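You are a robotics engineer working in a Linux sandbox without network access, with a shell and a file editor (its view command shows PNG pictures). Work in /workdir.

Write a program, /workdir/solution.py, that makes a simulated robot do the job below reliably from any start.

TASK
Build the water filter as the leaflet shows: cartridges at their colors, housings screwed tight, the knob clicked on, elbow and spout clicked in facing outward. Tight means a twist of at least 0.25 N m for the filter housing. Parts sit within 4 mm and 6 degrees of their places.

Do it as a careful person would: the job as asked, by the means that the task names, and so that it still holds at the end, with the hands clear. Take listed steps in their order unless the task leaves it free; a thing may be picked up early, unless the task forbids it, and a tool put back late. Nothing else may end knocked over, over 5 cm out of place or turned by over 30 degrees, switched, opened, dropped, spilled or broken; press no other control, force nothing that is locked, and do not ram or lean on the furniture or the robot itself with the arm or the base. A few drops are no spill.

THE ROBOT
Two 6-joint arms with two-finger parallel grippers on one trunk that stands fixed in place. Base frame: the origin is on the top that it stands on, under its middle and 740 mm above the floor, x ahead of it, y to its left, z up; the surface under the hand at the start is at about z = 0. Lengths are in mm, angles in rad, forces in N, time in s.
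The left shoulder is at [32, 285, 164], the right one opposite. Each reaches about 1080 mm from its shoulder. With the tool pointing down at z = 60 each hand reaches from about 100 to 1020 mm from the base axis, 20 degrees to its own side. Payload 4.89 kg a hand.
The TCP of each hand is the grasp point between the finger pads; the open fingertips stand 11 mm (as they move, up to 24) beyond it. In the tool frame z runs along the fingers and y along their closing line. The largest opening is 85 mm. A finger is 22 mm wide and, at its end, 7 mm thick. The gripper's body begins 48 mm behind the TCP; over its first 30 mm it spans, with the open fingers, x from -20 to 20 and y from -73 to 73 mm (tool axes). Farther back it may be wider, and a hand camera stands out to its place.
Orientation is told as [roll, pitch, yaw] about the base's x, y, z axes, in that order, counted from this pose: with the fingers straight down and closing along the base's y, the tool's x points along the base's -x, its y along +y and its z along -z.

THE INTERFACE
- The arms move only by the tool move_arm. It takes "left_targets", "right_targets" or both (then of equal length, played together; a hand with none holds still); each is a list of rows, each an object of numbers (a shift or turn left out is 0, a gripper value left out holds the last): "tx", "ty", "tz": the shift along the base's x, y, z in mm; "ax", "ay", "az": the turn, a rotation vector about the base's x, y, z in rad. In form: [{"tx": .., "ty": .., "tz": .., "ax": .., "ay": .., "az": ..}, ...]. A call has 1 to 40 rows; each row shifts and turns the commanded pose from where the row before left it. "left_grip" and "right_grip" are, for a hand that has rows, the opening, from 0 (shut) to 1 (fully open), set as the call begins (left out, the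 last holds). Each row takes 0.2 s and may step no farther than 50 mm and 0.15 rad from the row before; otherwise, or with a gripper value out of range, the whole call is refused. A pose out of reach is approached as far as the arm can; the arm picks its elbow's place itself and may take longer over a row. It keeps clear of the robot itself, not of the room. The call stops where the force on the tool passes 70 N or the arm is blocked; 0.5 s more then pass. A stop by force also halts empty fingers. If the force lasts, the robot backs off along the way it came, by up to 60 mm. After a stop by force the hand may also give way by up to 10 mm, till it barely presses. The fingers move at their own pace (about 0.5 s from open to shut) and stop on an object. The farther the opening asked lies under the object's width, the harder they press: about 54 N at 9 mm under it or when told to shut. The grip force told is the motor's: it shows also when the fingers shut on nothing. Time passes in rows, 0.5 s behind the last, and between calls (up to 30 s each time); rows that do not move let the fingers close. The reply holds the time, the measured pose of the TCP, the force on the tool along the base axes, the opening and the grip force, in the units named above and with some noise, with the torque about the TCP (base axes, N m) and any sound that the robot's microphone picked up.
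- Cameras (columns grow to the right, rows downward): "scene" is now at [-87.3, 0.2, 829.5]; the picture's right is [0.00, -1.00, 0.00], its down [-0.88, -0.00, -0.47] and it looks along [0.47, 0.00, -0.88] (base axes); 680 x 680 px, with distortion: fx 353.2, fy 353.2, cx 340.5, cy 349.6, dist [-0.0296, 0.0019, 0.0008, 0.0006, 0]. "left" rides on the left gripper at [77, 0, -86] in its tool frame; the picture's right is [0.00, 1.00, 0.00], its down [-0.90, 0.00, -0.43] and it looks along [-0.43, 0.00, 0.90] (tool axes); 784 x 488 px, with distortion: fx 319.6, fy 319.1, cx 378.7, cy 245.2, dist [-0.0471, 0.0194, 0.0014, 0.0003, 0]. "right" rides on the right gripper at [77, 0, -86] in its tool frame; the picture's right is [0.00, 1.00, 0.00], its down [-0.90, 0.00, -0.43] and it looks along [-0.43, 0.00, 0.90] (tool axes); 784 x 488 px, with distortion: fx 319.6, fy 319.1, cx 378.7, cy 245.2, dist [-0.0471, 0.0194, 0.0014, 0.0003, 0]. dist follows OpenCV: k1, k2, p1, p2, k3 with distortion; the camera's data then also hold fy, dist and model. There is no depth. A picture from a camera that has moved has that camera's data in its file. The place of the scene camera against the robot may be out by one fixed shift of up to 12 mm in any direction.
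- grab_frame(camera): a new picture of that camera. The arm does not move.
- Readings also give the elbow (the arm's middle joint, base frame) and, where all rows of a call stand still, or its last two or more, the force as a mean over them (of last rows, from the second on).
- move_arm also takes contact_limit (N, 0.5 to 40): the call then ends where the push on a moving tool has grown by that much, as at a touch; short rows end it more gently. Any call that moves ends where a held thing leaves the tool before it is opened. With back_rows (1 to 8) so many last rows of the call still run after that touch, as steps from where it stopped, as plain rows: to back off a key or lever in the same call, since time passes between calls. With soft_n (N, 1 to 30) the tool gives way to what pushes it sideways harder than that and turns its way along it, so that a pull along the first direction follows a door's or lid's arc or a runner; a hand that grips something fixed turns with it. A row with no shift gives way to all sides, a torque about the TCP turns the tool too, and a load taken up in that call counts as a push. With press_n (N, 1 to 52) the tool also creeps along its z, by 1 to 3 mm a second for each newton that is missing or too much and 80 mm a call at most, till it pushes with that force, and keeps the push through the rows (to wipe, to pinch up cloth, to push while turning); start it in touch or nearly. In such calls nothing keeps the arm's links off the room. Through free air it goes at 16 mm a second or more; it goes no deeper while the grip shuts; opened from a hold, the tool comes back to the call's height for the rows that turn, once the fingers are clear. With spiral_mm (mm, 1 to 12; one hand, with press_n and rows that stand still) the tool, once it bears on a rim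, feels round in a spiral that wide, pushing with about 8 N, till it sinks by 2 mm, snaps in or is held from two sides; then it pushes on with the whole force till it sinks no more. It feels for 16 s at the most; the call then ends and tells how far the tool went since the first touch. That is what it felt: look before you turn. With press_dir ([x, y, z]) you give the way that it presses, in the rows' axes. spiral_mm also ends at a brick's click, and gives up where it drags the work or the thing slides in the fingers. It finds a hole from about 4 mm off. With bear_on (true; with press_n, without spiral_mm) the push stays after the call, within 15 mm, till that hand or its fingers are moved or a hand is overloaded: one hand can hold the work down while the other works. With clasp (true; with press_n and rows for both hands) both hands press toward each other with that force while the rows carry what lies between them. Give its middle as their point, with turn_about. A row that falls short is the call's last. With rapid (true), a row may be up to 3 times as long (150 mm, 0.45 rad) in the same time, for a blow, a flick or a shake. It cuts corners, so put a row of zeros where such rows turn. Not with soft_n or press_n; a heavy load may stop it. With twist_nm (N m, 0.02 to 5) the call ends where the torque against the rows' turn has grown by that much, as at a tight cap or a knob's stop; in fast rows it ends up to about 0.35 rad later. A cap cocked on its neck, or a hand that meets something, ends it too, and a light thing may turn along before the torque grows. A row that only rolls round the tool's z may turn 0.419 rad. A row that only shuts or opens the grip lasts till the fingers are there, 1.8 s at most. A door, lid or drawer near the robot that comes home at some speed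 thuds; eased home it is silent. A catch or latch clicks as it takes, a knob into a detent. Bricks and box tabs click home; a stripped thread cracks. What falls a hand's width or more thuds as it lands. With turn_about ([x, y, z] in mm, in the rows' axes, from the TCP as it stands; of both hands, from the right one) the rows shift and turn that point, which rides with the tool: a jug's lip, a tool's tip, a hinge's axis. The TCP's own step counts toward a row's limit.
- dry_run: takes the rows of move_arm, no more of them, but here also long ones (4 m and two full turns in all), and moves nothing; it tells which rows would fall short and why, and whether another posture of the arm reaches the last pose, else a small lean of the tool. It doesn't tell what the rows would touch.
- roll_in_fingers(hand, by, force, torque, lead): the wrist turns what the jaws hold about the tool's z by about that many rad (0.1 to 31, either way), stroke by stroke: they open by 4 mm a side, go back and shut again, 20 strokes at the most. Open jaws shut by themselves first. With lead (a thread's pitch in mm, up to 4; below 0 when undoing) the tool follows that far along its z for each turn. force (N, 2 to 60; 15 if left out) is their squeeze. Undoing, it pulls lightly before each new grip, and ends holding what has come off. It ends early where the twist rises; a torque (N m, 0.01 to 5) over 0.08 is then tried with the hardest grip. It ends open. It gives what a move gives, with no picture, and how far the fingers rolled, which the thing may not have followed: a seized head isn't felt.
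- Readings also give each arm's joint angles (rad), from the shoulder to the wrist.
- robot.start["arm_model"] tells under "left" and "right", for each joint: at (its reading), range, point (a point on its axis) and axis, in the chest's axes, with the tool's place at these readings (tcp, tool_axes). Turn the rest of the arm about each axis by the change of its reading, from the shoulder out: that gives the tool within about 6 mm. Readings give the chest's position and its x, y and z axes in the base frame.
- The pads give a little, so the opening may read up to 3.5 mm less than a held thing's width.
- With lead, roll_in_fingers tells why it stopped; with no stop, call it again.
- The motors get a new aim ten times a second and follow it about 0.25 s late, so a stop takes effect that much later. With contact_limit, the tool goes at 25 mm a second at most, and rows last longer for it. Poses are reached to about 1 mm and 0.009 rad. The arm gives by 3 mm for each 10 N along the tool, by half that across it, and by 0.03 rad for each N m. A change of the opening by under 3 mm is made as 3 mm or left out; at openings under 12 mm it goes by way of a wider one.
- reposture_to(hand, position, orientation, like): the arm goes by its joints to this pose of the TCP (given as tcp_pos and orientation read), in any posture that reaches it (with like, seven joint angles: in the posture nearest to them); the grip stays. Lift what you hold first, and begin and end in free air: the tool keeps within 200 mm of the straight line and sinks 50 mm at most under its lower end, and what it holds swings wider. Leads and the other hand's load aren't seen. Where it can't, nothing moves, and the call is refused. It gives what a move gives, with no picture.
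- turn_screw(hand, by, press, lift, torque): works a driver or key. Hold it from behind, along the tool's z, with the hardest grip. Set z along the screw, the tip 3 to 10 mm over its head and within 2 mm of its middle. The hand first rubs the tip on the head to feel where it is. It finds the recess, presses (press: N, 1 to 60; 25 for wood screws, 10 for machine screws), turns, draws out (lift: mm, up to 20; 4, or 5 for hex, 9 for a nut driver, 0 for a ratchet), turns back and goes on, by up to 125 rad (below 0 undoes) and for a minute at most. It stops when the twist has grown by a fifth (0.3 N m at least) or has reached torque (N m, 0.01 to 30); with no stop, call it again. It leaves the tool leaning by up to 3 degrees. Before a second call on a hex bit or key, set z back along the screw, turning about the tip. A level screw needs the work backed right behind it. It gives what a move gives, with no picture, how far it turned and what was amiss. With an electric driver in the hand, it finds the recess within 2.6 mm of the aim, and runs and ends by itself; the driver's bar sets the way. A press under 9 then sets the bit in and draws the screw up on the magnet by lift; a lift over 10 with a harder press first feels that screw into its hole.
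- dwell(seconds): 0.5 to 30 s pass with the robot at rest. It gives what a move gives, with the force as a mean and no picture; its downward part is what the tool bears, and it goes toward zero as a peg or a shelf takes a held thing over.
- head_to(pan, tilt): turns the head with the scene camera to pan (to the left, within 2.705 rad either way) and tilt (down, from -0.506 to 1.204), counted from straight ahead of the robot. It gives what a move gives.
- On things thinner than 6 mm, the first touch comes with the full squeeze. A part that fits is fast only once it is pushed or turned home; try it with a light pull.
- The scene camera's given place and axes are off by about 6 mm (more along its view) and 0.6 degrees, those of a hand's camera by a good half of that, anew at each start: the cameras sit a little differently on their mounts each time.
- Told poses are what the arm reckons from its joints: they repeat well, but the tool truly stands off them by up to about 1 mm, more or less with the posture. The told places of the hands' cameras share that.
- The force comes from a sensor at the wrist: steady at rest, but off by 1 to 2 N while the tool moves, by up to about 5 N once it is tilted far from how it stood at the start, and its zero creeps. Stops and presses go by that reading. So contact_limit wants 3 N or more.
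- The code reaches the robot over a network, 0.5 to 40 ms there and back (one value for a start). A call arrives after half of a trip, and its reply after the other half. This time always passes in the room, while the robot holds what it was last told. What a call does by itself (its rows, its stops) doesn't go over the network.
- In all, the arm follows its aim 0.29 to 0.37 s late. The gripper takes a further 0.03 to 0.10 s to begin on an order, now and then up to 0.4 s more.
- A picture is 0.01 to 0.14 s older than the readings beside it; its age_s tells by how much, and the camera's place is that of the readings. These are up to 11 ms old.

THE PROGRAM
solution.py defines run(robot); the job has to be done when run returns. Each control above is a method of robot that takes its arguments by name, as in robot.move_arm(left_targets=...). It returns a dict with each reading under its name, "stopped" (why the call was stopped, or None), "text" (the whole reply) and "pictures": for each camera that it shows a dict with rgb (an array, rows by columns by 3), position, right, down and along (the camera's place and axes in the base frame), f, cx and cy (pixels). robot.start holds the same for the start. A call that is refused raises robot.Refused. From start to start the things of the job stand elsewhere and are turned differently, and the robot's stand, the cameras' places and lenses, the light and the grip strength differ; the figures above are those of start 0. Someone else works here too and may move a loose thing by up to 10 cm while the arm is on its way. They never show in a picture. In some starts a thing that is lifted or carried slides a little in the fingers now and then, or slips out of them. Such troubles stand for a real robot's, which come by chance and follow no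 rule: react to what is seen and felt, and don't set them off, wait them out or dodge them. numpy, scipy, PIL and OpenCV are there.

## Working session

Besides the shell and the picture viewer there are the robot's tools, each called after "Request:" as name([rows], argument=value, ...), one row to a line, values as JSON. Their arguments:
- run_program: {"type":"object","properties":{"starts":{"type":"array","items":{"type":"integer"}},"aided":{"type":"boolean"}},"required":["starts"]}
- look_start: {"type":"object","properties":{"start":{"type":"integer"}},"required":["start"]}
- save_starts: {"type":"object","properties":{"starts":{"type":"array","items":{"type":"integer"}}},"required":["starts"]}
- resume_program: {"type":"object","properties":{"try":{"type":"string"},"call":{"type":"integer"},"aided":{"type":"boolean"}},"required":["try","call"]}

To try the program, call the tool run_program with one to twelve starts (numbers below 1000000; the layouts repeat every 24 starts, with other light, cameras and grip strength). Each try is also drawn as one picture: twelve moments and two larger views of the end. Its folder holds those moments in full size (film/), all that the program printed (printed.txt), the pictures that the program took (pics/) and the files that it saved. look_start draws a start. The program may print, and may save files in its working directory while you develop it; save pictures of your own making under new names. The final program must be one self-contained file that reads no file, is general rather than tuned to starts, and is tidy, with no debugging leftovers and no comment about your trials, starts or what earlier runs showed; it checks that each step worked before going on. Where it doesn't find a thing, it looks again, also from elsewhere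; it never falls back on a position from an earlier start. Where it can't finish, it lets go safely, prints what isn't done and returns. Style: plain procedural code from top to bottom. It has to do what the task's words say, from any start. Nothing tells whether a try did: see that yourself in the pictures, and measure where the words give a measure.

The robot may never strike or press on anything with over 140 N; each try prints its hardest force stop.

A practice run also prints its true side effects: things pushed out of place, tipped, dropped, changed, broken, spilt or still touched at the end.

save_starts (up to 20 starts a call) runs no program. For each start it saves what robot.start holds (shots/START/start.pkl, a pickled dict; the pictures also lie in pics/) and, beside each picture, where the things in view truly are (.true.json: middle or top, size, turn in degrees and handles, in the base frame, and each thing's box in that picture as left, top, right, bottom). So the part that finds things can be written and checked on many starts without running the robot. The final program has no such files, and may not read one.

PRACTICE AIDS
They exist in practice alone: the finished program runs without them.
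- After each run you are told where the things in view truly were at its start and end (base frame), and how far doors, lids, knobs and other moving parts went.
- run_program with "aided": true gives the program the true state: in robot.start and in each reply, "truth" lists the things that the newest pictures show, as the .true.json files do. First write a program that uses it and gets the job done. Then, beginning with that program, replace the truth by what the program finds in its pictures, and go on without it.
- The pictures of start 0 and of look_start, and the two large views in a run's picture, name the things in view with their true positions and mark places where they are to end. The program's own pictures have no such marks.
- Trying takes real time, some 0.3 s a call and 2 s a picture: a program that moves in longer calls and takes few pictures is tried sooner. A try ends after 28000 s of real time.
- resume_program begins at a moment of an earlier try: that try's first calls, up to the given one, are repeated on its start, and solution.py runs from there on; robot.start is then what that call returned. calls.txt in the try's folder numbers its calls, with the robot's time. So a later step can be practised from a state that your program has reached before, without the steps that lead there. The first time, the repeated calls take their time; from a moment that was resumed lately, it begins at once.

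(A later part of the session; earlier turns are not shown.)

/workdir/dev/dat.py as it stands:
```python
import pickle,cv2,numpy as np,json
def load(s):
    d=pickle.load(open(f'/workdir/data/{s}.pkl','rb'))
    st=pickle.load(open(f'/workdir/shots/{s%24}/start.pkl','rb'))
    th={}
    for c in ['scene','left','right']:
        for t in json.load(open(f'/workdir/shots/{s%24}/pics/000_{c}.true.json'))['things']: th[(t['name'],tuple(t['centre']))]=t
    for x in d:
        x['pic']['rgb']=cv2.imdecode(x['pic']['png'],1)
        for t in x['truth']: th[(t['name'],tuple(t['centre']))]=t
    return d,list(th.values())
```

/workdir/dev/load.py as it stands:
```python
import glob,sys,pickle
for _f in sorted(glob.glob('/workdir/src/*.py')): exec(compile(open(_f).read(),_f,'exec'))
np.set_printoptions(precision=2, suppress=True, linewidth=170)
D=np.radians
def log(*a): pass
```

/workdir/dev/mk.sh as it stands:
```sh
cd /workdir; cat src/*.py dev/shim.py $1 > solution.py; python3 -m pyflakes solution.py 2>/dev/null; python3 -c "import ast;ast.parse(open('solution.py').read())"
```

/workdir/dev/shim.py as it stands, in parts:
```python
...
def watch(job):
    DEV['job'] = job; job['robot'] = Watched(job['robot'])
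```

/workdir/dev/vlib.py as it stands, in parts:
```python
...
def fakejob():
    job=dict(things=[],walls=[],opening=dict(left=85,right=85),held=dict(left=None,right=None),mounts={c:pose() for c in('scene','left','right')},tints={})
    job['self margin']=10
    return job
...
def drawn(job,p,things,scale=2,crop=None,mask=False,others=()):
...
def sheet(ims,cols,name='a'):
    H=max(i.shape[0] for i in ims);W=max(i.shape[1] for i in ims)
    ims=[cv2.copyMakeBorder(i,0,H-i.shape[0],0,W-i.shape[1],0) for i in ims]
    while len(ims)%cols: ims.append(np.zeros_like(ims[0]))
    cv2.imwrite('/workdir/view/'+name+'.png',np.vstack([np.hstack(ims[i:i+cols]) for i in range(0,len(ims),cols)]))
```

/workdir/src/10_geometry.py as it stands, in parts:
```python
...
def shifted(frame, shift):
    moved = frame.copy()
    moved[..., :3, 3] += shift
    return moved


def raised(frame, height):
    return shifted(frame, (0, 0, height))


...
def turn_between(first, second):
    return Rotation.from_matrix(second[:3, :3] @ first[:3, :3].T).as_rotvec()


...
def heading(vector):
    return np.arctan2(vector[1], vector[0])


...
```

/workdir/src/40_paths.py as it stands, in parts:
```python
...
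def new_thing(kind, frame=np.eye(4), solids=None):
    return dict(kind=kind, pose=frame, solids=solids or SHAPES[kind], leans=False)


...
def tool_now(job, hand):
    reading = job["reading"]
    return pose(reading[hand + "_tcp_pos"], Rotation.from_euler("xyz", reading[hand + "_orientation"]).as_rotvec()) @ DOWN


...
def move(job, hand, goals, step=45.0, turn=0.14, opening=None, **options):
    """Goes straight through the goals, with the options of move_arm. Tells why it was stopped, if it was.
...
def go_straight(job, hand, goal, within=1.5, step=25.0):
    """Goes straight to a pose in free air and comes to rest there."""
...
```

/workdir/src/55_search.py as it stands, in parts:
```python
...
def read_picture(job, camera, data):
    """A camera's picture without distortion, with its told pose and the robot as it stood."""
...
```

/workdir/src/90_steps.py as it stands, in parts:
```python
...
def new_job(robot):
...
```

```bash
cd /workdir; ls runs/036_start18 | head -30; wc runs/036_start18/log.txt; head -c 14000 runs/036_start18/log.txt
```

```text
calls.txt
film
film.png
frames.pkl
job1000.pkl
job1016.pkl
job1021.pkl
job200.pkl
job228.pkl
job269.pkl
job302.pkl
job33.pkl
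job340.pkl
job463.pkl
job487.pkl
job514.pkl
job535.pkl
job637.pkl
job745.pkl
job856.pkl
job890.pkl
job895.pkl
job911.pkl
job916.pkl
job932.pkl
job937.pkl
job955.pkl
job957.pkl
job974.pkl
job979.pkl
  563  6422 37150 runs/036_start18/log.txt
  33 cal [0.72 0.73 0.74 0.69 0.64 0.75 0.66 0.74]
  33 survey []
  33 == step 0 elbow 83.6
  33 fetch elbow right [ 435.5  -150.58   11.  ] lie [-0.72 -0.   -0.7 ] merit 6.1
  38   base [ 35. 287.] [ 56. 459.] [-0.15 -1.18  1.2   0.35 -0.55 -3.26]
  38   locate elbow True 0.83 1965
  38   locate spout False 0.0 0
  41   feel [-0.68 -0.09 -0.77] [-1.0, 0.1, -1.8] 
  42   closed elbow 39.9 47.4
  46   base [205. 282.] [338. 451.] [ 0.87  0.2   0.72  0.56 -1.14  3.45]
  46   held [0.63 0.13] 197.0 [-1.03  0.25 -1.26 -0.04 -0.09  5.69] [  4.89  29.2  -12.85   1.05   0.2    3.74]
  46   line up [  0.11  -0.22 -33.98]
  50   base [ 90. 285.] [328. 445.] [ 0.04  0.95  0.12 -0.69 -0.92 -1.94]
  50   held [0.63 0.21] 184.0 [-0.06  0.23 -0.21 -0.08  0.01  0.91] [ 3.41 13.01 -5.78 -8.58  2.89 -1.98]
  50   line up [ 1.4  -0.25  0.12]
  56   base [111. 284.] [332. 444.] [-0.06  0.31 -0.1  -0.48 -0.5   0.06]
  56   held [0.65 0.25] 193.0 [-0.07  0.09 -0.03 -0.07  0.   -0.44] [ 4.25 12.84 -5.74 -7.72  3.06 -1.41]
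  56   line up [-0.11 -0.22  0.45]
  61   feel [-0.7 -0.3  7.1] [0.5, -1.2, -1.6] stopped in row 11 (right hand): the forc
  64   base [109. 287.] [324. 446.] [ 0.08 -0.05 -0.16 -0.45 -0.73  0.1 ]
  64   held [0.63 0.25] 207.0 [ 0.03  0.08  0.06 -0.07  0.    0.03] [  1.68   6.24  -7.84 -15.5    5.11   0.62]
  64   line up [ 0.19 -1.42 -0.41]
  70   base [ 93. 282.] [333. 443.] [-0.01  0.04 -0.01 -0.78 -0.76 -1.1 ]
  70   held [0.65 0.38] 204.0 [ 0.19 -0.06 -0.19 -0.06 -0.02 -0.16] [ 2.44  9.34 -3.66 -2.75  1.17 -0.49]
  70   line up [ 0.37 -0.18  1.33]
  74   base [113. 289.] [331. 443.] [-0.38 -0.09 -0.09 -0.47 -0.58  0.91]
  74   held [0.65 0.17] 194.0 [ 0.04  0.11  0.2  -0.03  0.   -0.01] [  8.95  28.19 -10.21  10.99  -3.22   2.03]
  74   line up [ 0.28  0.22 -0.34]
  76   feel [-0.94 -0.06  7.01] [-0.3, -1.3, -1.5] stopped in row 11 (right hand): the forc
  79   base [ 99. 282.] [335. 444.] [ 0.36 -0.09 -0.03 -0.61 -0.99 -0.51]
  79   held [0.65 0.28] 189.0 [-0.24 -0.01  0.03 -0.04 -0.01 -0.05] [ 2.26  8.51 -3.47 -3.65  1.19 -2.61]
  79   line up [-0.05 -0.93 -0.21]
  82   base [ 99. 280.] [337. 444.] [ 0.08  0.06  0.02 -0.56 -1.04 -0.16]
  82   held [0.62 0.21] 205.0 [-0.08  0.1   0.06 -0.03 -0.   -0.03] [  3.11  10.06  -8.15 -14.3    4.98   2.87]
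  82   line up [-0.07  0.17 -0.17]
  84   feel [-0.08  0.05  9.63] [-0.5, -0.3, -0.3] stopped in row 10 (right hand): the forc
  87   base [100. 281.] [345. 443.] [-0.16 -0.12 -0.03 -0.7  -1.09 -0.22]
  87   held [0.66 0.14] 199.0 [ 0.29 -0.04 -0.06 -0.03 -0.04 -0.04] [ 9.21 26.63  3.85  6.66 -2.03 -1.81]
  87   line up [ 1.16  2.7  -0.2 ]
  90   base [ 99. 285.] [333. 444.] [ 0.15  0.18  0.04 -0.63 -0.84 -0.25]
  90   held [0.67 0.32] 193.0 [-0.22 -0.04 -0.12 -0.01  0.02  0.03] [ 2.11  8.55 -3.53 -3.05  0.88 -0.42]
  90   line up [ 0.22  0.16 -0.09]
  95   feel [ 0.1  0.  10.2] [0.9, -0.1, -0.1] stopped in row 9 (right hand): the force
  98   base [109. 285.] [333. 445.] [-0.19  0.03 -0.15 -0.5  -0.73  0.88]
  98   held [0.67 0.21] 187.0 [-0.11 -0.07 -0.04 -0.01 -0.02 -0.56] [  4.88  16.26  -7.19 -10.84   3.66  -0.65]
  98   line up [-2.51  1.2  -0.32]
 104   base [101. 285.] [321. 447.] [ 0.26  0.14 -0.19 -0.6  -0.91 -0.43]
 104   held [0.39 0.16] 189.0 [-0.04 -0.01  0.4  -0.04 -0.12 -2.65] [ 2.01  7.13 -6.74 -5.43  2.21 -1.35]
 104   line up [-0.21 -0.78  0.01]
 110   base [108. 284.] [324. 445.] [-0.1  -0.02 -0.27 -0.57 -0.71  0.34]
 110   held [0.37 0.16] 190.0 [ 0.1  -0.03 -0.09 -0.04 -0.09  0.05] [ 10.1   38.85 -10.85  12.77  -2.31  -2.87]
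 110   line up [0.79 0.2  0.5 ]
 116   base [109. 290.] [323. 446.] [-0.29 -0.02 -0.11 -0.52 -0.46 -0.06]
 116   held [0.37 0.15] 192.0 [ 0.4  -0.06  0.21 -0.05 -0.05 -1.02] [ 1.53  5.52 -6.67 -8.35  2.81  4.19]
 116   line up [-0.37 -0.33 -0.46]
 121   feel [ 0.1 -0.1  7.4] [0.2, -0.7, -0.6] stopped in row 12 (right hand): the forc
 124   base [104. 284.] [322. 446.] [ 0.16 -0.01 -0.2  -0.43 -0.48  0.44]
 124   held [0.38 0.17] 183.0 [-0.25  0.03  0.15 -0.03  0.03 -1.44] [ 5.71 25.24 -5.72 11.43 -2.51  3.77]
 124   line up [-0.31 -2.75  0.56]
 130   base [ 86. 279.] [330. 444.] [ 0.02 -0.33  0.19 -0.74 -1.02 -0.63]
 130   held [0.37 0.13] 193.0 [-0.03  0.01 -0.35 -0.03 -0.01  1.9 ] [ 7.31 34.48 -9.27 12.26 -2.54  5.57]
 130   line up [-0.73 -0.45  0.11]
 136   base [ 91. 274.] [330. 443.] [ 0.05  0.01 -0.   -0.53 -0.98  0.6 ]
 136   held [0.36 0.14] 190.0 [-0.2   0.05  0.34 -0.04  0.02  0.17] [ 7.36 30.62 -7.6   7.07 -1.43  5.83]
 136   line up [ 0.34 -0.3   0.17]
 140   feel [-0.49  0.22  4.88] [-0.2, 0.9, -1.3] stopped in row 13 (right hand): the forc
 143   base [108. 280.] [337. 444.] [-0.06  0.31 -0.16 -0.61 -0.66 -0.24]
 143   held [0.36 0.11] 183.0 [ 0.27 -0.04 -0.23 -0.03 -0.05  0.03] [ 6.75 28.22 -7.36  9.86 -2.17  3.75]
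 143   line up [ 1.9   0.46 -0.24]
 146   base [109. 279.] [339. 445.] [ 0.03 -0.12 -0.17 -0.44 -0.92  0.22]
 146   held [0.37 0.19] 193.0 [-0.07  0.02  0.25 -0.02 -0.05  0.17] [ 2.43  8.99 -6.94 -8.67  2.45  2.52]
 146   line up [-0.28  0.26  0.08]
 151   feel [-0.6  0.3  7.4] [0.0, 0.5, -0.6] stopped in row 12 (right hand): the forc
 154   base [106. 286.] [344. 446.] [-0.03  0.01 -0.15 -0.76 -1.2  -1.21]
 154   held [0.38 0.21] 183.0 [-0.07  0.02 -0.33 -0.01  0.01 -0.41] [ 5.2  20.03 -3.86 20.01 -4.37 -1.5 ]
 154   line up [-1.11  3.31  0.24]
 157   base [102. 287.] [329. 446.] [ 0.    0.11 -0.1  -0.51 -0.55  1.08]
 157   held [0.37 0.15] 193.0 [ 0.11 -0.04  0.19 -0.02  0.03 -0.49] [ 6.65 25.44 -5.94  7.2  -1.65  3.21]
 157   line up [ 0.08  0.2  -0.65]
 161   feel [0.42 0.24 7.39] [0.0, -1.4, -0.2] stopped in row 11 (right hand): the forc
 164   base [ 95. 285.] [324. 446.] [ 0.1   0.03 -0.06 -0.71 -0.69 -0.54]
 164   held [0.39 0.16] 194.0 [ 0.07  0.03 -0.18 -0.02  0.01  0.19] [ 1.79  7.56 -7.44 -5.69  1.94  3.  ]
 164   line up [-1.98 -1.13 -0.11]
 167   base [ 80. 283.] [325. 445.] [ 0.1  -0.14  0.2  -0.93 -0.86 -1.01]
 167   held [0.37 0.14] 196.0 [ 0.16 -0.02 -0.13 -0.02  0.02 -0.31] [ 7.27 29.36 -7.86  5.69 -0.94  6.57]
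 167   line up [ 0.33 -0.39  0.11]
 169   feel [-0.15 -0.4  -0.42] [-0.3, -0.7, -1.0] 
 173   base [180. 334.] [586. 507.] [-0.38 -0.17 -0.01 -0.71 -1.44  2.19]
 173   inspect elbow [0.79 0.78] 190.0 [   0.47 1923.54] [-0.09  0.38 -1.72  0.13 -0.15  1.29] [ 0.08  0.57 -1.72  0.46 -0.48  0.69]
 177   base [274. 252.] [442. 430.] [-0.6  -0.91 -0.08 -0.04 -0.89  1.65]
 177   inspect elbow [0.61 0.44] 160.0 [   0.51 1184.56] [ 0.08 -0.03 -2.23  0.1  -0.62 -0.88] [ -0.07  -0.    -1.04   1.08  -0.5  -99.26]
 177 facing -2.4 -3
 179   feel [ 0.04 -0.35 -0.12] [-0.8, 0.2, 0.8] 
 180   closed elbow 22.1 48.4
 181   turn -0.04 [0. 0. 0.] [-0.5, -0.5, 0.1] [0.08, -0.12, -0.02] 
 187   base [289. 264.] [439. 436.] [ 0.22  0.01 -0.15  0.33 -0.85  2.08]
 187   inspect elbow [0.6  0.47] 168.0 [   0.52 1252.88] [ 0.07  0.16 -2.15 -0.11 -0.28 -1.79] [ -0.02   0.11  -1.62   0.23  -0.37 -88.82]
 187 facing 1.4 0
 191   base [606. 273.] [872. 433.] [-0.31  0.17  0.39 -0.22 -0.96 -2.16]
 191   inspect elbow [0.58 0.31] 175.0 [   0.67 1169.19] [-0.18 -0.13 -1.77 -0.49  0.51  0.58] [ -0.42   0.39   0.23   0.27   0.31 167.52]
 193   feel [-0.27 -0.05 10.93] [-0.8, 0.2, 1.0] stopped in row 25 (right hand): the forc
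 194 press 20 False 32.56 [-1.9, -2.3, 19.7]
 195    HEARD heard: snap
 195 press 35 True 31.46 [-4.2, -9.4, 34.6]
 200   base [607. 274.] [863. 433.] [-0.07  0.06  0.63 -0.66 -1.05 -0.6 ]
 200   inspect elbow [0.59 0.31] 171.0 [   0.67 1150.87] [-0.15 -0.38 -0.43 -0.46  0.45 -0.84] [ -0.26  -0.25  -0.19   0.46  -0.41 165.62]
 200 == step 1 ring 297.7
 200 fetch ring right [ 300.89 -404.54   12.01] lie [-0. -0. -1.] merit 8.8
 204   base [  0. 307.] [  0. 480.] [ 0.21  0.62 -0.    0.12 -0.01 -0.26]
 204   locate ring True 0.89 760
 204   locate spout False -0.13 890
 209   feel [ 0.57 -0.41  3.43] [-0.5, -0.4, 0.4] stopped in row 27 (right hand): the forc
 211   closed ring 7.1 50.7
 215   base [887. 203.] [1268.  327.] [ 0.61 -0.44 -0.44  0.37  1.29 -0.25]
 215   held [0.76 0.73] 201.0 [-0.76 -0.77  0.11  0.14  0.04  0.03] [-0.99 -0.62 -0.16  0.49  1.04  0.18]
 215   line up [  0.67   0.38 -34.  ]
 218   base [750. 153.] [1237.  258.] [ 0.49  0.11 -0.32 -0.21  0.72  0.21]
 218   held [0.75 0.7 ] 211.0 [-0.15 -0.29 -0.02  0.09  0.03 -0.  ] [-0.3  -0.17 -0.23  0.37  0.74 -0.1 ]
 218   line up [0.25 0.01 0.02]
 220   feel [-0.2  -0.22 -0.35] [0.0, 0.1, 0.1] 
 222   base [599. 140.] [1182.  233.] [-0.12 -0.05 -0.12 -0.71 -0.33  0.54]
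 222   held [0.75 0.7 ] 216.0 [-0.02  0.26  0.21  0.09  0.02 -0.01] [ 0.02  0.24  0.3   0.19  0.55 -1.41]
 222   line up [0.38 0.11 0.12]
 228   base [893. 269.] [1309.  438.] [-0.27  0.1  -0.13  0.76  1.1  -0.65]
 228   inspect ring [0.86 0.86] 197.0 [   0.37 1186.46] [-0.11 -0.93 -0.1   1.76  2.38  0.46] [-0.11 -0.92 -0.12  1.85  2.52  0.22]
 228 == step 2 ring 338.1
 228 fetch ring right [ 312.87 -321.53   12.03] lie [ 0.  0. -1.] merit 8.6
 232   base [  0. 303.] [  0. 511.] [-0.49  0.27  0.    0.11 -0.02  0.33]
 232   locate ring True 0.88 700
 236   feel [-0.36 -0.43  3.5 ] [-0.4, -0.1, 0.4] stopped in row 24 (right hand): the forc
 238   closed ring 7.1 49.9
 242   base [722. 141.] [1186.  244.] [ 0.64  0.5   0.29  0.95  0.74 -0.52]
 242   held [0.77 0.77] 213.0 [-0.73 -0.89  0.77 -0.1  -0.08  1.43] [-0.32 -0.6   1.53  0.1  -0.62  2.2 ]
 242   line up [  0.75   0.78 -35.78]
 248   base [690. 124.] [1211.  236.] [ 0.15  0.26  0.19  1.52  0.4  -0.2 ]
 248   held [0.78 0.78] 214.0 [ 0.11 -0.18 -0.02 -0.06 -0.02  1.48] [-0.07 -0.23 -0.21  0.07  0.16 -2.82]
 248   line up [ 0.67  0.2  -0.84]
 254   base [676. 128.] [1196.  242.] [-0.14  0.11  0.01  1.41  0.16  0.13]
 254   held [0.79 0.77] 212.0 [ 0.09  0.33 -0.18 -0.04 -0.   -3.28] [-0.36  0.21 -0.7   0.32  0.38 -0.44]
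 254   line up [-0.51  0.02 -0.76]
 257   base [691. 135.] [1188.  244.] [ 0.01 -0.24  0.35  1.49  0.32 -0.08]
 257   held [0.79 0.79] 210.0 [-0.26  0.04  0.12 -0.04 -0.02 -4.64] [-0.54 -0.08 -0.26 -0.1  -0.07 -2.12]
 257   line up [-0.29  0.03  0.24]
 259   feel [-0.42  0.46 -0.48] [-0.7, -0.2, 0.2] 
 261   base [647. 122.] [1130.  242.] [0.14 0.3  0.39 2.28 0.08 0.03]
 261   held [0.77 0.79] 217.0 [ 0.21 -0.5   0.02 -0.   -0.05  4.04] [ 0.57 -0.23  0.68  0.32 -0.36  1.77]
 261   line up [ 0.42 -0.24  0.52]
 269   base [845. 232.] [1309.  386.] [-0.26 -0.44  0.09  0.74  0.55  0.26]
 269   inspect ring [0.82 0.83] 192.0 [   0.42 1159.33] [ 0.42 -0.46 -0.9  -0.65  3.11  2.54] [ 0.45 -0.45 -0.79 -1.05  2.86 -3.52]
 269 == step 3 ring 392.5
 269 fetch ring right [ 324.72 -237.91   12.02] lie [-0. -0. -1.] merit 8.4
 273   base [  0. 354.] [  0. 616.] [-0.44 -0.41 -0.01  0.12  0.01  0.87]
 273   locate ring True 0.86 656
 275   feel [0.48 0.35 3.32] [-0.6, -0.3, 0.5] stopped in row 25 (right hand): the forc
 277   closed ring 7.1 50.4
 281   base [351. 259.] [570. 474.] [-0.09 -0.01 -0.25 -0.   -0.31 -0.9 ]
 281   held [0.72 0.69] 217.0 [-1.01  0.34  0.07  0.05 -0.09 -1.14] [-0.98  0.55 -0.08  1.12  0.07  1.03]
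 281   line up [  0.94   0.82 -35.67]
 287   base [303. 254.] [466. 470.] [-0.05 -0.16 -0.6  -0.23  0.04  0.04]
 287   held [0.75 0.76] 217.0 [-0.19  0.2   0.06  0.04 -0.13  0.13] [-0.07  0.47 -0.27  0.86 -0.28  0.05]
 287   line up [-0.18  0.81  0.48]
 291   base [304. 261.] [479. 471.] [-0.06  0.19 -0.52 -0.12 -0.04  0.04]
 291   held [0.74 0.73] 215.0 [ 0.27 -0.2   0.03  0.09 -0.14 -0.02] [ 0.24 -0.3   0.27  0.87  0.13 -1.  ]
 291   line up [ 0.   -0.26 -0.28]
 295   feel [-0.08 -0.05  0.25] [-1.0, -0.2, -0.7] 
 297   base [279. 250.] [417. 470.] [-0.09 -0.2  -0.36 -0.1  -0.19  0.11]
 297   held [0.79 0.78] 215.0 [ 0.02  0.09  0.03  0.02 -0.09  0.13] [ 0.04  0.12 -0.02  0.23 -0.31  2.24]
 297   line up [-0.02  0.16 -0.2 ]
 302   base [441. 295.] [734. 552.] [ 0.24  0.26 -0.26  0.35 -0.28 -0.72]
 302   inspect ring [0.85 0.85] 204.0 [   0.44 1180.99] [-0.93  0.21 -0.95  3.99 -2.39  5.8 ] [-0.95  0.17 -0.83  4.01 -2.17  4.  ]
 302 == step 4 white cartridge 437.8
 302 fetch white cartridge left [259.8  303.28  -0.01] lie [ 0. -0. -1.] merit 8.2
 307   base [215. 347.] [377. 686.] [ 0.61 -1.7   1.79  0.24 -1.36 -3.39]
 307   locate white cartridge True 0.42 4500
 309   feel [-0.04 -0.44  0.1 ] [-0.1, -0.3, 0.5] 
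 310   closed white cartridge 36.8 41.4
 314   base [584. 231.] [1113.  414.] [-0.79  1.5  -0.67 -1.04  0.52  4.3 ]
 314   held [0.39 0.24] 281.0 [-1.44  0.8  -0.84 -0.12  0.36  0.23] [-17.57  15.64  -3.38  14.99  16.31   0.13]
 314   line up [  2.83   1.96 -36.86]
 320   base [560. 223.] [1041.  388.] [ 0.22  0.31 -0.64 -2.11  0.93  0.99]
 320   held [0.48 0.29] 268.0 [-0.4  -0.22 -0.1  -0.08 -0.1  -1.09] [-0.3  -0.46 -4.6   5.45  6.26 -0.05]
 320   line up [ 0.5  -0.63  0.25]
 326   base [573. 223.] [1043.  395.] [-0.07 -0.1  -0.62 -1.83  0.88 -0.24]
 326   held [0.43 0.28] 264.0 [-0.04  0.07 -0.03  0.01 -0.12 -0.78] [-7.49  8.55 -1.48  9.22  8.52  1.6 ]
 326   line up [0.26 1.18 0.47]
 331   base [564. 226.] [1045.  395.] [-0.06  0.01 -0.61 -1.87  0.91  0.25]
 331   held [0.45 0.26] 276.0 [ 0.14  0.26  0.03  0.06 -0.16  1.07] [-8.41  8.43 -3.35 11.42 12.66  0.06]
 331   line up [ 0.2   0.08 -0.16]
 336   feel [-0.2  0.4  0.1] [-0.1, -0.3, -0.3] 
 340   base [684. 319.] [1229.  533.] [-0.31 -0.27 -0.28 -2.68  0.69 -1.73]
 340   inspect white cartridge [0.7] 295.0 [   0.56 3757.54] [-0.4  -0.45  0.68  0.09  0.1   2.15]
 340 == step 5 black cartridge 492.5
 340 fetch black cartridge left [273.39 470.34  -0.  ] lie [-0.34 -0.   -0.94] merit 8.3
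 344   base [  0. 451.] [  0. 732.] [ 0.41  0.35  0.03 -0.14 -0.11 -2.25]
 344   locate black cartridge True 0.45 5670
 346   feel [ 0.39  0.03 -0.18] [-1.5, -0.8, -0.2] 
 347   closed black cartridge 35.9 39.4
 351   base [673.  31.] [1321.   50.] [-0.17  0.17 -0.42 -2.28  0.71  3.37]
 351   held [0.21 0.26] 270.0 [-0.46 -0.59  0.15 -0.16  0.14 -4.21] [  3.76  -1.68 -17.46  -0.32  -1.45   0.37]
 351   line up [  0.66   0.08 -35.47]
 356   base [681.  40.] [1342.
```

View /workdir/runs/036_start18/film.png

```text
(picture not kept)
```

```bash
cd /workdir; R=runs/036_start18; ls -l --time-style=full-iso solution.py $R/job33.pkl $R/job890.pkl $R/film.png | cut -c25-; ls $R/pics | wc -l; ls $R/pics | sed -n '1,4p;40,46p'; grep -v "  base \|  held \|line up" $R/log.txt | awk '$1>346' | cut -c1-150 | grep -v "feel.*\] $" | head -150
```

```text
 827995 1970-01-01 00:00:00.000000000 +0000 runs/036_start18/film.png
  19184 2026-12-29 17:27:54.126606945 +0000 runs/036_start18/job33.pkl
  21811 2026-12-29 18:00:16.419468138 +0000 runs/036_start18/job890.pkl
  87976 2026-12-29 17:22:01.407847714 +0000 solution.py
650
000_left.json
000_left.png
000_right.json
000_right.png
051_scene.png
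059_right.json
059_right.png
060_scene.json
060_scene.png
063_right.json
063_right.png
 347   closed black cartridge 35.9 39.4
 367   feel [ 0.  -0.3 14.2] [0.6, -1.1, 0.2] stopped in row 10 (left hand): the force
 375   feel [ 0.29 -0.23 14.86] [0.6, -1.0, 0.3] stopped in row 10 (left hand): the force
 383   feel [-0.53  0.   14.99] [0.6, -0.8, 0.3] stopped in row 10 (left hand): the force
 396   feel [ 0.1 -0.3 15.4] [0.4, -1.0, 0.4] stopped in row 10 (left hand): the force
 412   feel [ 0.32  0.49 15.1 ] [0.7, -0.9, 0.9] stopped in row 10 (left hand): the force
 426   feel [-0.5  0.3 13.5] [0.8, -1.1, -0.6] stopped in row 11 (left hand): the force
 440   feel [ 0.  -0.2 14.9] [0.3, -0.8, 0.7] stopped in row 10 (left hand): the force
 451   feel [ 0.16 -0.58 15.27] [0.8, -0.7, 0.5] stopped in row 10 (left hand): the force
 462   feel [-0.16 -0.39 15.12] [0.3, -0.7, 0.7] stopped in row 10 (left hand): the force
 463 TROUBLE the black cartridge does not go into its place .0
right_joint angles: [0.998, -0.251, 0.0, 0.998, 2.293, 2.396, 0.002]
right_elbow: [-3.1, -504.9, 576.0]
left joints allow a turn about the tool's z of: [5.061, -0.873]
chest position: [-0.0, 0.2, 164.1]
chest axes: [[1.0, 0.0, 0.0], [0.0, 1.0, 0.0], [0.0, 0.0, 1.0]]
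head pan, tilt: [0.014, 0.974]
 469   feel [ 0.75 -0.63  4.13] [2.1, 0.0, 1.0] stopped in row 23 (left hand): the force
 487 survey []
 487 == step 5 black cartridge 679.7
 487 fetch black cartridge left [412.41  37.48  -0.02] lie [-0.  0. -1.] merit 7.5
 492   locate black cartridge True 0.46 4242
 495   closed black cartridge 36.3 41.7
 510   feel [0.3 0.9 0.5] [0.1, 0.7, 0.3] stopped in row 20 (left hand): the force
 514   inspect black cartridge [0.64] 288.0 [   0.46 3535.08] [ 0.3  -0.55  0.75 -0.96 -0.48 -2.72]
 514 == step 6 green cartridge 747.9
 514 fetch green cartridge left [176.42 355.2   -0.01] lie [-0.56 -0.   -0.83] merit 7.3
 518   locate green cartridge True 0.31 2182
 522   closed green cartridge 36.8 43.2
 535   inspect green cartridge [0.74] 352.0 [   0.44 6210.99] [-0.3   0.42  0.25  0.34  0.05  3.86]
 535 == step 7 housing 787.6
 535 fetch housing left [424.82 262.74  -0.07] lie [-0. -0. -1.] merit 8.1
 539   locate housing True 0.39 6105
 544   closed housing 53.1 45.1
 561   feel [-0.38  0.68 -0.91] [-0.7, 3.7, 0.2] stopped in row 7 (left hand): the force 
 565   inspect housing [0.51] 316.0 [   0.45 5098.67] [-1.29 -0.33 -0.14 -0.39  0.96  2.48]
 570   inspect housing [0.53] 300.0 [   0.51 4733.34] [-0.72  0.41 -0.76 -0.03  0.65  3.13]
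 573   closed housing 53.5 46.0
 575   turn -5.76 [ 0.3  0.1 -2.9] [-1.0, 2.1, 5.9] [0.0, 0.11, 0.07] 
 582   inspect housing [0.55] 300.0 [   0.49 4726.91] [-0.36  0.68 -0.72  0.33  0.46  2.04]
 586   closed housing 53.1 48.4
 588   turn -5.76 [ 0.5  0.  -2.4] [-1.1, 2.0, 6.3] [-0.03, 0.02, 0.07] 
 595   inspect housing [0.52] 297.0 [   0.49 4650.26] [ 0.49  1.26 -0.42  0.92 -0.23  1.58]
 598   closed housing 53.5 45.8
 600   turn -5.76 [-0.1  0.  -2.6] [-2.4, 4.0, 12.3] [0.44, 0.09, 0.07] 
 607   inspect housing [0.56] 295.0 [   0.49 4593.14] [ 1.22  1.03 -0.68  0.84 -0.77  1.61]
 611   closed housing 53.5 45.2
 612   turn -5.76 [-1.   0.1 -0.5] [-0.6, 3.6, 3.7] [-0.33, 0.01, -0.62] stopped in row 19 (left hand): the torqu
 618   inspect housing [0.61] 305.0 [   0.48 4796.98] [-1.7   0.49 -0.86  0.04  0.93 -1.65]
 623   feel [-0.71  0.04 10.21] [0.7, 0.4, 1.6] stopped in row 25 (left hand): the force
 623 housing foot 34.31
 629   inspect housing [0.54] 322.0 [   0.56 5568.58] [ 0.56 -1.29  2.76 -1.03 -0.92 -1.9 ]
 632   closed housing 54.0 48.9
 633   turn -0.02 [ 0.   0.  -0.2] [-2.2, 9.0, 17.0] [0.1, 0.18, 0.61] 
 634   turn -0.02 [ 0.   0.  -0.1] [-1.9, 6.6, 14.6] [0.33, 0.01, 0.71] 
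 637 == step 8 housing 1016.0
 637 fetch housing left [331.89 412.19  27.88] lie [-0.84 -0.   -0.54] merit 7.5
 641   locate housing True 0.64 10175
 644   closed housing 54.0 49.4
 667   feel [ 0.6  0.3 -1.1] [0.2, -0.8, -1.2] stopped in row 7 (left hand): the force 
 671   inspect housing [0.73] 302.0 [   0.37 6256.07] [-0.16 -0.02 -0.3  -0.09 -0.05 -2.12]
 676   inspect housing [0.54] 280.0 [   0.51 4547.45] [ 1.08 -0.8   1.16 -0.89 -0.9   3.01]
 680   closed housing 54.0 50.2
 682   turn -5.52 [ 0.4  0.1 -2.4] [2.9, 3.6, 8.4] [-0.29, 0.15, 0.07] 
 689   inspect housing [0.59] 283.0 [   0.52 4469.43] [ 0.21 -1.44  1.53 -1.4   0.04  2.44]
 692   closed housing 53.1 46.7
 694   turn -5.52 [ 0.   0.  -2.8] [-1.2, 2.2, 6.5] [-0.01, 0.06, 0.07] 
 701   inspect housing [0.56] 285.0 [   0.51 4544.16] [-1.   -1.15  1.64 -0.99  1.29  1.17]
 705   closed housing 53.5 49.6
 707   turn -5.52 [ 0.1  0.1 -2.6] [0.4, 1.2, 8.7] [0.42, -0.08, 0.03] 
 714   inspect housing [0.57] 283.0 [   0.51 4490.52] [-1.46 -0.11  1.04  0.14  1.58 -0.73]
 718   closed housing 53.1 47.9
 719   turn -5.52 [ 0.2  0.5 -0.9] [2.9, -0.1, 3.5] [0.57, 0.11, -0.29] stopped in row 26 (left hand): the torqu
 725   inspect housing [0.6] 298.0 [   0.5  4592.52] [ 1.28  0.38 -0.42  0.36 -0.6  -0.01]
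 728   feel [ 0.34 -0.3  11.28] [1.1, 0.5, 1.6] stopped in row 25 (left hand): the force
 728 housing foot 34.21
 734   inspect housing [0.57] 285.0 [   0.51 4519.18] [ 1.12 -1.06  2.03 -1.02 -0.91  0.98]
 739   closed housing 53.5 50.3
 740   turn -0.02 [0. 0. 0.] [-1.2, 4.6, 15.4] [-0.25, 0.0, 0.34] 
 741   turn -0.02 [0. 0. 0.] [-1.8, 4.9, 18.1] [0.26, 0.32, 0.39] 
 742   turn -0.02 [ 0.   0.  -0.1] [-2.5, 4.8, 15.1] [0.03, 0.1, 0.65] 
 745 == step 9 housing 1254.0
 745 fetch housing left [318.26 239.15  27.83] lie [-0.72 -0.   -0.7 ] merit 6.3
 749   locate housing True 0.74 9879
 749   locate knob False -0.61 3
 752   closed housing 53.5 49.7
 775   feel [ 0.38 -0.23 -0.7 ] [0.4, 0.5, -4.1] stopped in row 7 (left hand): the force 
 779   inspect housing [0.69] 389.0 [   0.17 9239.06] [ 0.06 -0.03 -0.58  0.24  0.37 -2.1 ]
 783   inspect housing [0.52] 322.0 [   0.5 5205.4] [ 0.76 -1.06  0.57 -0.93 -0.49  1.71]
 787   closed housing 54.0 50.0
 789   turn -5.52 [ 0.5  0.1 -2.5] [0.0, 2.4, 7.6] [0.02, 0.17, 0.07] 
 796   inspect housing [0.55] 329.0 [   0.5  5306.39] [-0.26 -1.45  0.24 -1.19  0.33  1.53]
 799   closed housing 53.1 45.0
 801   turn -5.52 [ 0.5 -0.1 -2.8] [-0.9, 2.5, 7.7] [-0.02, 0.13, 0.05] 
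 808   inspect housing [0.58] 327.0 [   0.5  5269.85] [-1.51 -0.77 -0.4  -0.57  1.27  0.61]
 812   closed housing 54.0 49.2
 814   turn -5.52 [ 0.1 -0.1 -2.9] [0.2, 1.8, 9.0] [0.03, -0.09, -0.02] 
 821   inspect housing [0.58] 326.0 [   0.51 5201.39] [-1.56  0.34 -0.98  0.42  1.31  0.62]
 827   closed housing 53.5 47.1
 828   turn -5.52 [ 0.5 -0.8 -1.3] [1.1, 1.9, 2.7] [-0.39, 0.7, -0.2] stopped in row 29 (left hand): the torqu
 834   inspect housing [0.55] 306.0 [   0.56 4763.27] [-0.71 -0.12 -0.76 -0.41  0.9   1.3 ]
 839   feel [-0.25  0.28 10.19] [1.2, 0.7, 1.3] stopped in row 26 (left hand): the force
 839 housing foot 34.31
 845   inspect housing [0.55] 327.0 [   0.51 5383.41] [ 0.94 -1.63  1.65 -1.27 -0.74  1.42]
 849   closed housing 53.5 45.5
 850   turn -0.02 [ 0.  -0.1  0. ] [-0.9, 5.2, 17.2] [0.01, 0.34, 0.16] 
 851   turn -0.02 [0.  0.1 0. ] [0.1, 4.7, 16.6] [0.08, 0.41, 0.51] 
 852   turn -0.02 [ 0.  -0.1 -0.1] [-0.3, 4.7, 17.1] [0.09, 0.45, 0.6] 
 853   turn -0.02 [ 0.   0.  -0.1] [-0.6, 4.3, 15.5] [-0.04, 0.3, 0.76] 
 856 == step 10 knob 1493.2
 856 fetch knob left [352.56 -60.5   -0.01] lie [-0. -0. -1.] merit 7.3
 860   locate knob True 0.58 1190
 863   closed knob 26.9 44.6
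 876   inspect knob [0.59] 113.0 [  0.73 951.92] [-0.2  -0.02 -0.58  0.35 -0.02  6.25]
 880   inspect knob [0.62] 124.0 [  0.62 926.22] [-0.28 -0.1  -1.19  0.23 -0.51 -5.72]
 883   feel [ 0.39  0.09 12.07] [0.7, 0.4, 1.8] stopped in row 24 (left hand): the force
 884 press 20 False 30.74 [-0.6, 5.0, 19.7]
 885    HEARD heard: snap
 885 press 35 True 29.74 [-1.8, 10.1, 34.7]
 890   inspect knob [0.64] 126.0 [  0.62 927.94] [-0.3   0.1  -0.11  0.43 -0.55  1.38]
 890 == step 11 spout 1547.3
 890 fetch spout right [ 488.88 -407.66    7.97] lie [-0.72 -0.   -0.7 ] merit 6.6
 895   locate spout True -0.13 1016
 895 TROUBLE the spout is not where it was .1
right_joint angles: [0.271, 0.199, 0.0, 2.07, 2.005, 2.334, 1.944]
right_elbow: [138.8, -390.9, 581.0]
right joints allow a turn about the tool's z of: [1.047, -4.887]
chest position: [-0.0, 0.2, 164.1]
chest axes: [[1.0, 0.0, 0.0], [0.0, 1.0, 0.0], [0.0, 0.0, 1.0]]
head pan, tilt: [0.014, 0.974]
 911 survey []
 911 == step 11 spout 1603.3
 911 fetch spout right [ 489.04 -406.89    7.99] lie [-0.72 -0.   -0.7 ] merit 6.6
 916   locate spout True -0.09 1134
 916 TROUBLE the spout is not where it was  0.2
right_joint angles: [0.276, 0.204, 0.0, 2.065, 2.0, 2.34, 1.957]
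right_elbow: [141.1, -390.0, 579.9]
right joints allow a turn about the tool's z of: [1.047, -4.887]
chest position: [-0.0, 0.2, 164.1]
chest axes: [[1.0, 0.0, 0.0], [0.0, 1.0, 0.0], [0.0, 0.0, 1.0]]
head pan, tilt: [0.014, 0.974]
 932 survey []
 932 == step 11 spout 1677.3
 932 fetch spout right [ 489.11 -407.33    8.  ] lie [-0.72 -0.   -0.7 ] merit 6.6
 937   locate spout True -0.09 1034
 937 TROUBLE the spout is not where it was 1
right_joint angles: [0.274, 0.202, 0.0, 2.063, 1.998, 2.339, 1.958]
right_elbow: [141.2, -390.2, 580.0]
right joints allow a turn about the tool's z of: [1.047, -4.887]
chest position: [-0.0, 0.2, 164.1]
```

```bash
cd /workdir; cat > dev/rp.py <<'E'
exec(open('/workdir/dev/vlib.py').read())
import os,copy
def frames(run):
    run=glob.glob('/workdir/runs/%s*'%run)[0];F=[]
    with open(run+'/frames.pkl','rb') as f:
        while True:
            try: x=pickle.load(f)
            except EOFError: break
            x['run']=run;F.append(x)
    names=sorted((int(n.split('_')[0]),n) for n in os.listdir(run+'/pics') if n.endswith('.png') and not n.startswith('000'))
    for x,(i,n) in zip(F,names): x['file']=run+'/pics/'+n;assert x['camera'] in n,(x['call'],n)
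    return {x['call']:x for x in F}
def job_at(x):
    job=fakejob();job.update(copy.deepcopy(x['job']));job['reading']=x['before']
    job['things']=[job['base'] if k=='base' else new_thing(k,p) for k,p in x['things'] if k!='unseen']
    job['table']=np.array([0,-600.]),np.array([740,600.])
    return job
def pic_at(job,x):
    return read_picture(job,x['camera'],dict(x['pic'],rgb=cv2.imread(x['file'])[:,:,::-1].copy()))
def look_at(F,c):
    x=F[c];job=job_at(x);P=[pic_at(job,x)]
    if c+1 in F: P.append(pic_at(job,F[c+1]))
    h=x['camera'];held=job['held'].get(h)
    if held is not None: held['pose']=tool_now(job,h)@held['in hand']
    return job,P,h,held
def truth_of(x,name): return [t for t in x['truth'] or [] if name in t['name']]
E
cat > dev/r1.py <<'E'
exec(open('/workdir/dev/rp.py').read())
F=frames('036');print([c for c in F if 40<c<70]);print(truth_of(F[55],'elbow'),truth_of(F[56],'base'))
ims=[]
for c in 55,103,355,382:
    if c not in F: c=min(k for k in F if k>=c and F[k]['camera']!='scene')
    job,P,h,held=look_at(F,c)
    ims.append(drawn(job,P[0],[held,job['base']],scale=2,others=[held,job['base']])[250:900,400:1200])
    print(c,held['pose'][:3,3],job['base']['pose'][:3,3],np.degrees(heading(job['base']['pose'][:3,0])),[(t['centre'],t['yaw'],t['tilt'],t['foot_top_z']) for t in truth_of(F[c],held['kind'].split()[0])+truth_of(F[c],'base')])
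sheet(ims,2)
E
OMP_NUM_THREADS=1 python3 dev/r1.py
```

```text
[45, 46, 49, 50, 55, 56, 63, 64, 69]
[{'name': 'inlet elbow', 'centre': [159.0, 132.0, 75.0], 'size': [40.0, 22.0, 45.0], 'yaw': -93.0, 'tilt': 1, 'foot_top_z': [53.0, 98.0]}] [{'name': 'water filter base', 'centre': [152.0, -38.0, 33.0], 'size': [370.0, 104.0, 65.0], 'yaw': -92.0, 'tilt': 0, 'foot_top_z': [0.0, 65.0]}]
55 [157.   122.83  52.58] [150.74 -39.42   0.12] -92.03558562473299 [([159.0, 132.0, 75.0], -93.0, 1, [53.0, 98.0]), ([152.0, -38.0, 33.0], -92.0, 0, [0.0, 65.0])]
103 [156.66 124.44  52.59] [151.02 -39.29  -0.15] -92.0525862298615 [([157.0, 135.0, 78.0], -91.0, 2, [55.0, 101.0]), ([152.0, -38.0, 33.0], -92.0, 0, [0.0, 65.0])]
355 [151.35 -28.86  73.16] [151.19 -38.73  -0.42] -91.93874663023952 [([152.0, -28.0, 102.0], -4.0, 0, [57.0, 147.0]), ([152.0, -38.0, 33.0], -92.0, 0, [0.0, 65.0])]
385 [152.25 -29.88  72.75] [151.91 -38.77  -0.25] -91.8285483269812 [([152.0, -30.0, 119.0], -4.0, 8, [70.0, 167.0]), ([152.0, -38.0, 33.0], -92.0, 0, [0.0, 65.0])]
```

View /workdir/view/a.png

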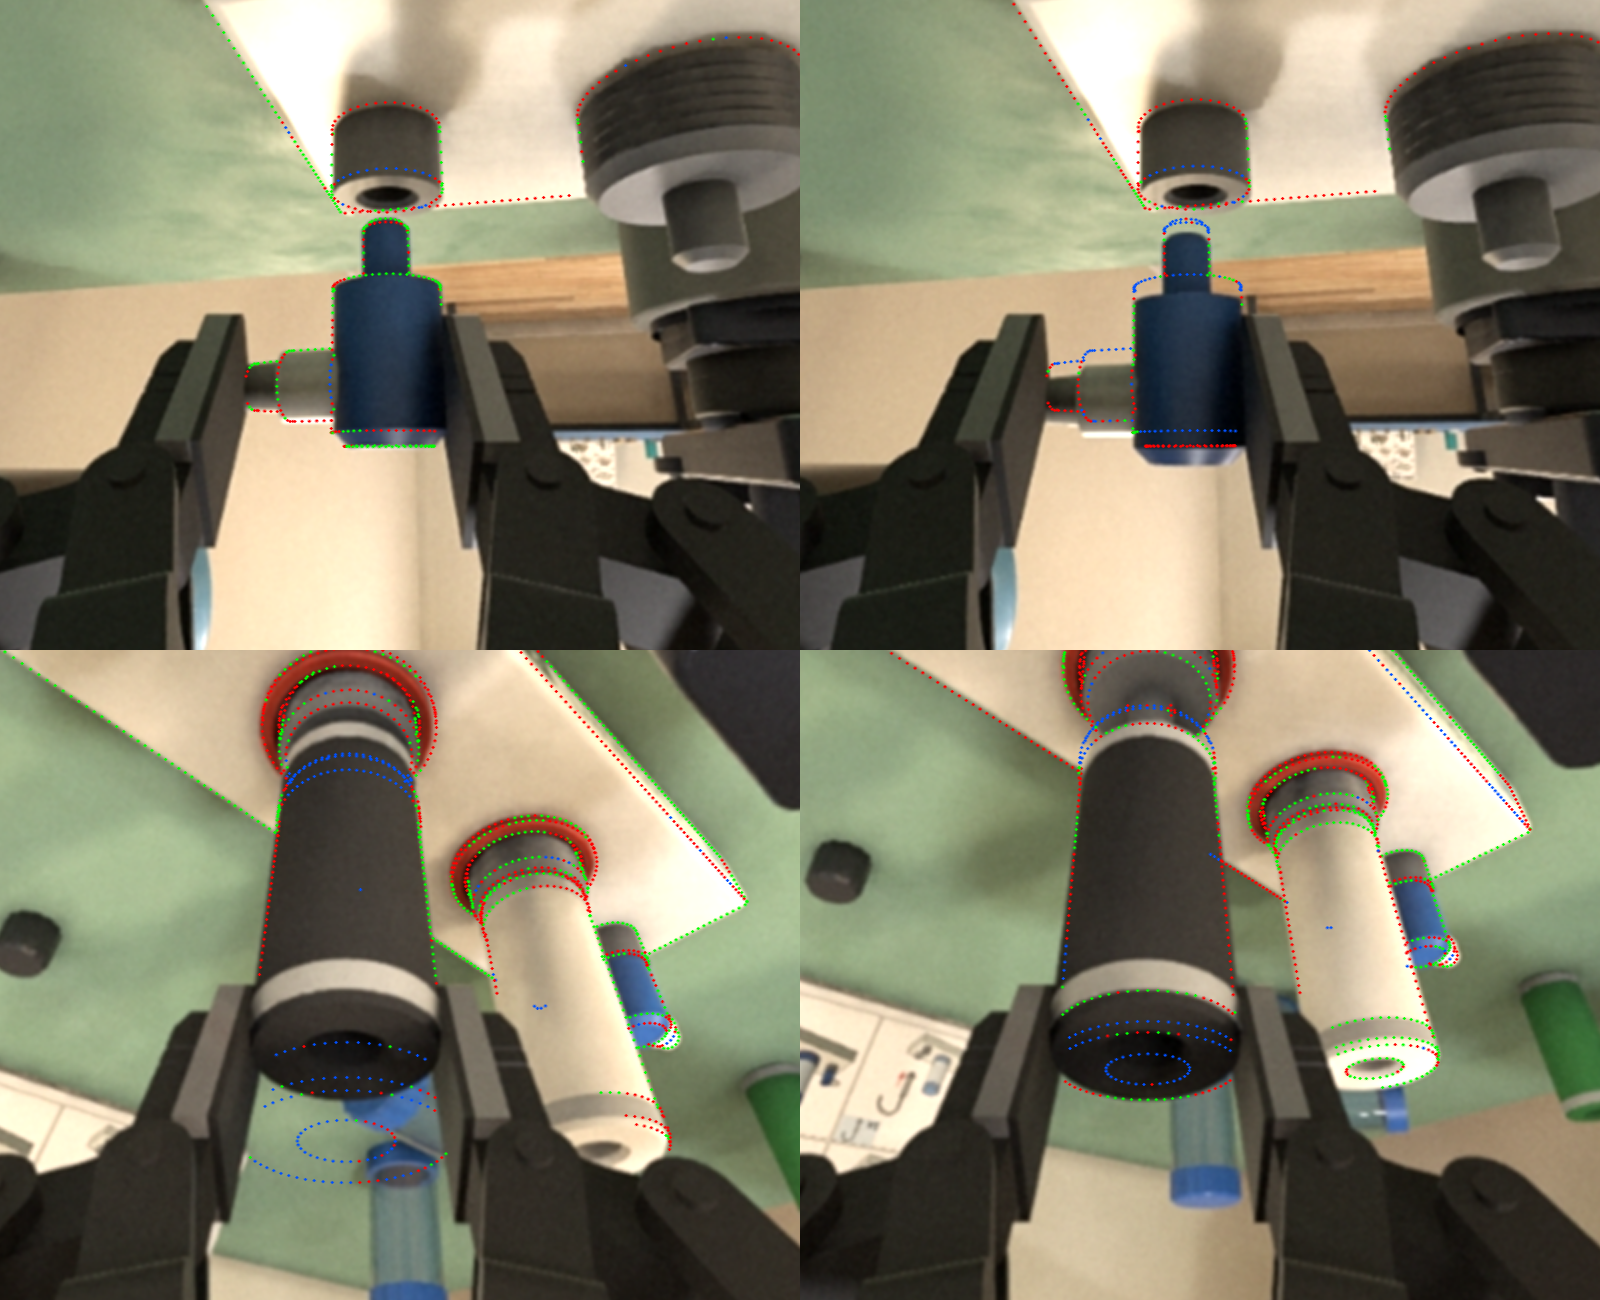

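```bash
cd /workdir; sed -n 54,60p runs/036_start18/calls.txt | cut -c1-160; cat > dev/x5.py <<'E'
def run(robot):
    job=new_job(robot);watch(job);h='right';job['opening'][h]=29
    H=tool_now(job,h)
    for off in (0,0),(1.5,0),(0,-2),(-3,0),(0,2):
        for name,kw in ('spiral',dict(spiral_mm=4,press_n=8)),('soft',dict(soft_n=1.5,press_n=7)):
            T=shifted(H,off+(0,));go_straight(job,h,T,within=.5,step=5)
            move(job,h,[raised(T,-17)],1.0,contact_limit=4);a=(tool_now(job,h)-H)[:3,3];t0=job['reading']['t']
            if a[2]>-14: move(job,h,[job['aim'][h]]*10,press_dir=[0,0,-1],**kw)
            r=job['reading'];txt=r['text'];n=tool_now(job,h)
            print(off,name,a,'->',(n-H)[:3,3],np.degrees(turn_between(H,n)),r[h+'_force'],round(r['t']-t0,1),r['stopped'],'|',txt[:txt.index('t:')][:230].replace('\n',' '),'snap' in txt)
            job['aim'][h]=n;go_straight(job,h,raised(n,H[2,3]-n[2,3]),step=4)
    r=robot.grab_frame(camera='right');print([(t['name'],t['centre'],t['yaw'],t['tilt']) for t in r['truth'] if 'elbow' in t['name'] or 'base' in t['name']])
E
sh dev/mk.sh dev/x5.py
```

```text
54 148.8 s move_arm
55 148.8 s grab_frame
56 149.0 s grab_frame
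57 150.6 s move_arm
58 151.6 s move_arm
59 152.6 s move_arm
60 153.6 s move_arm
```

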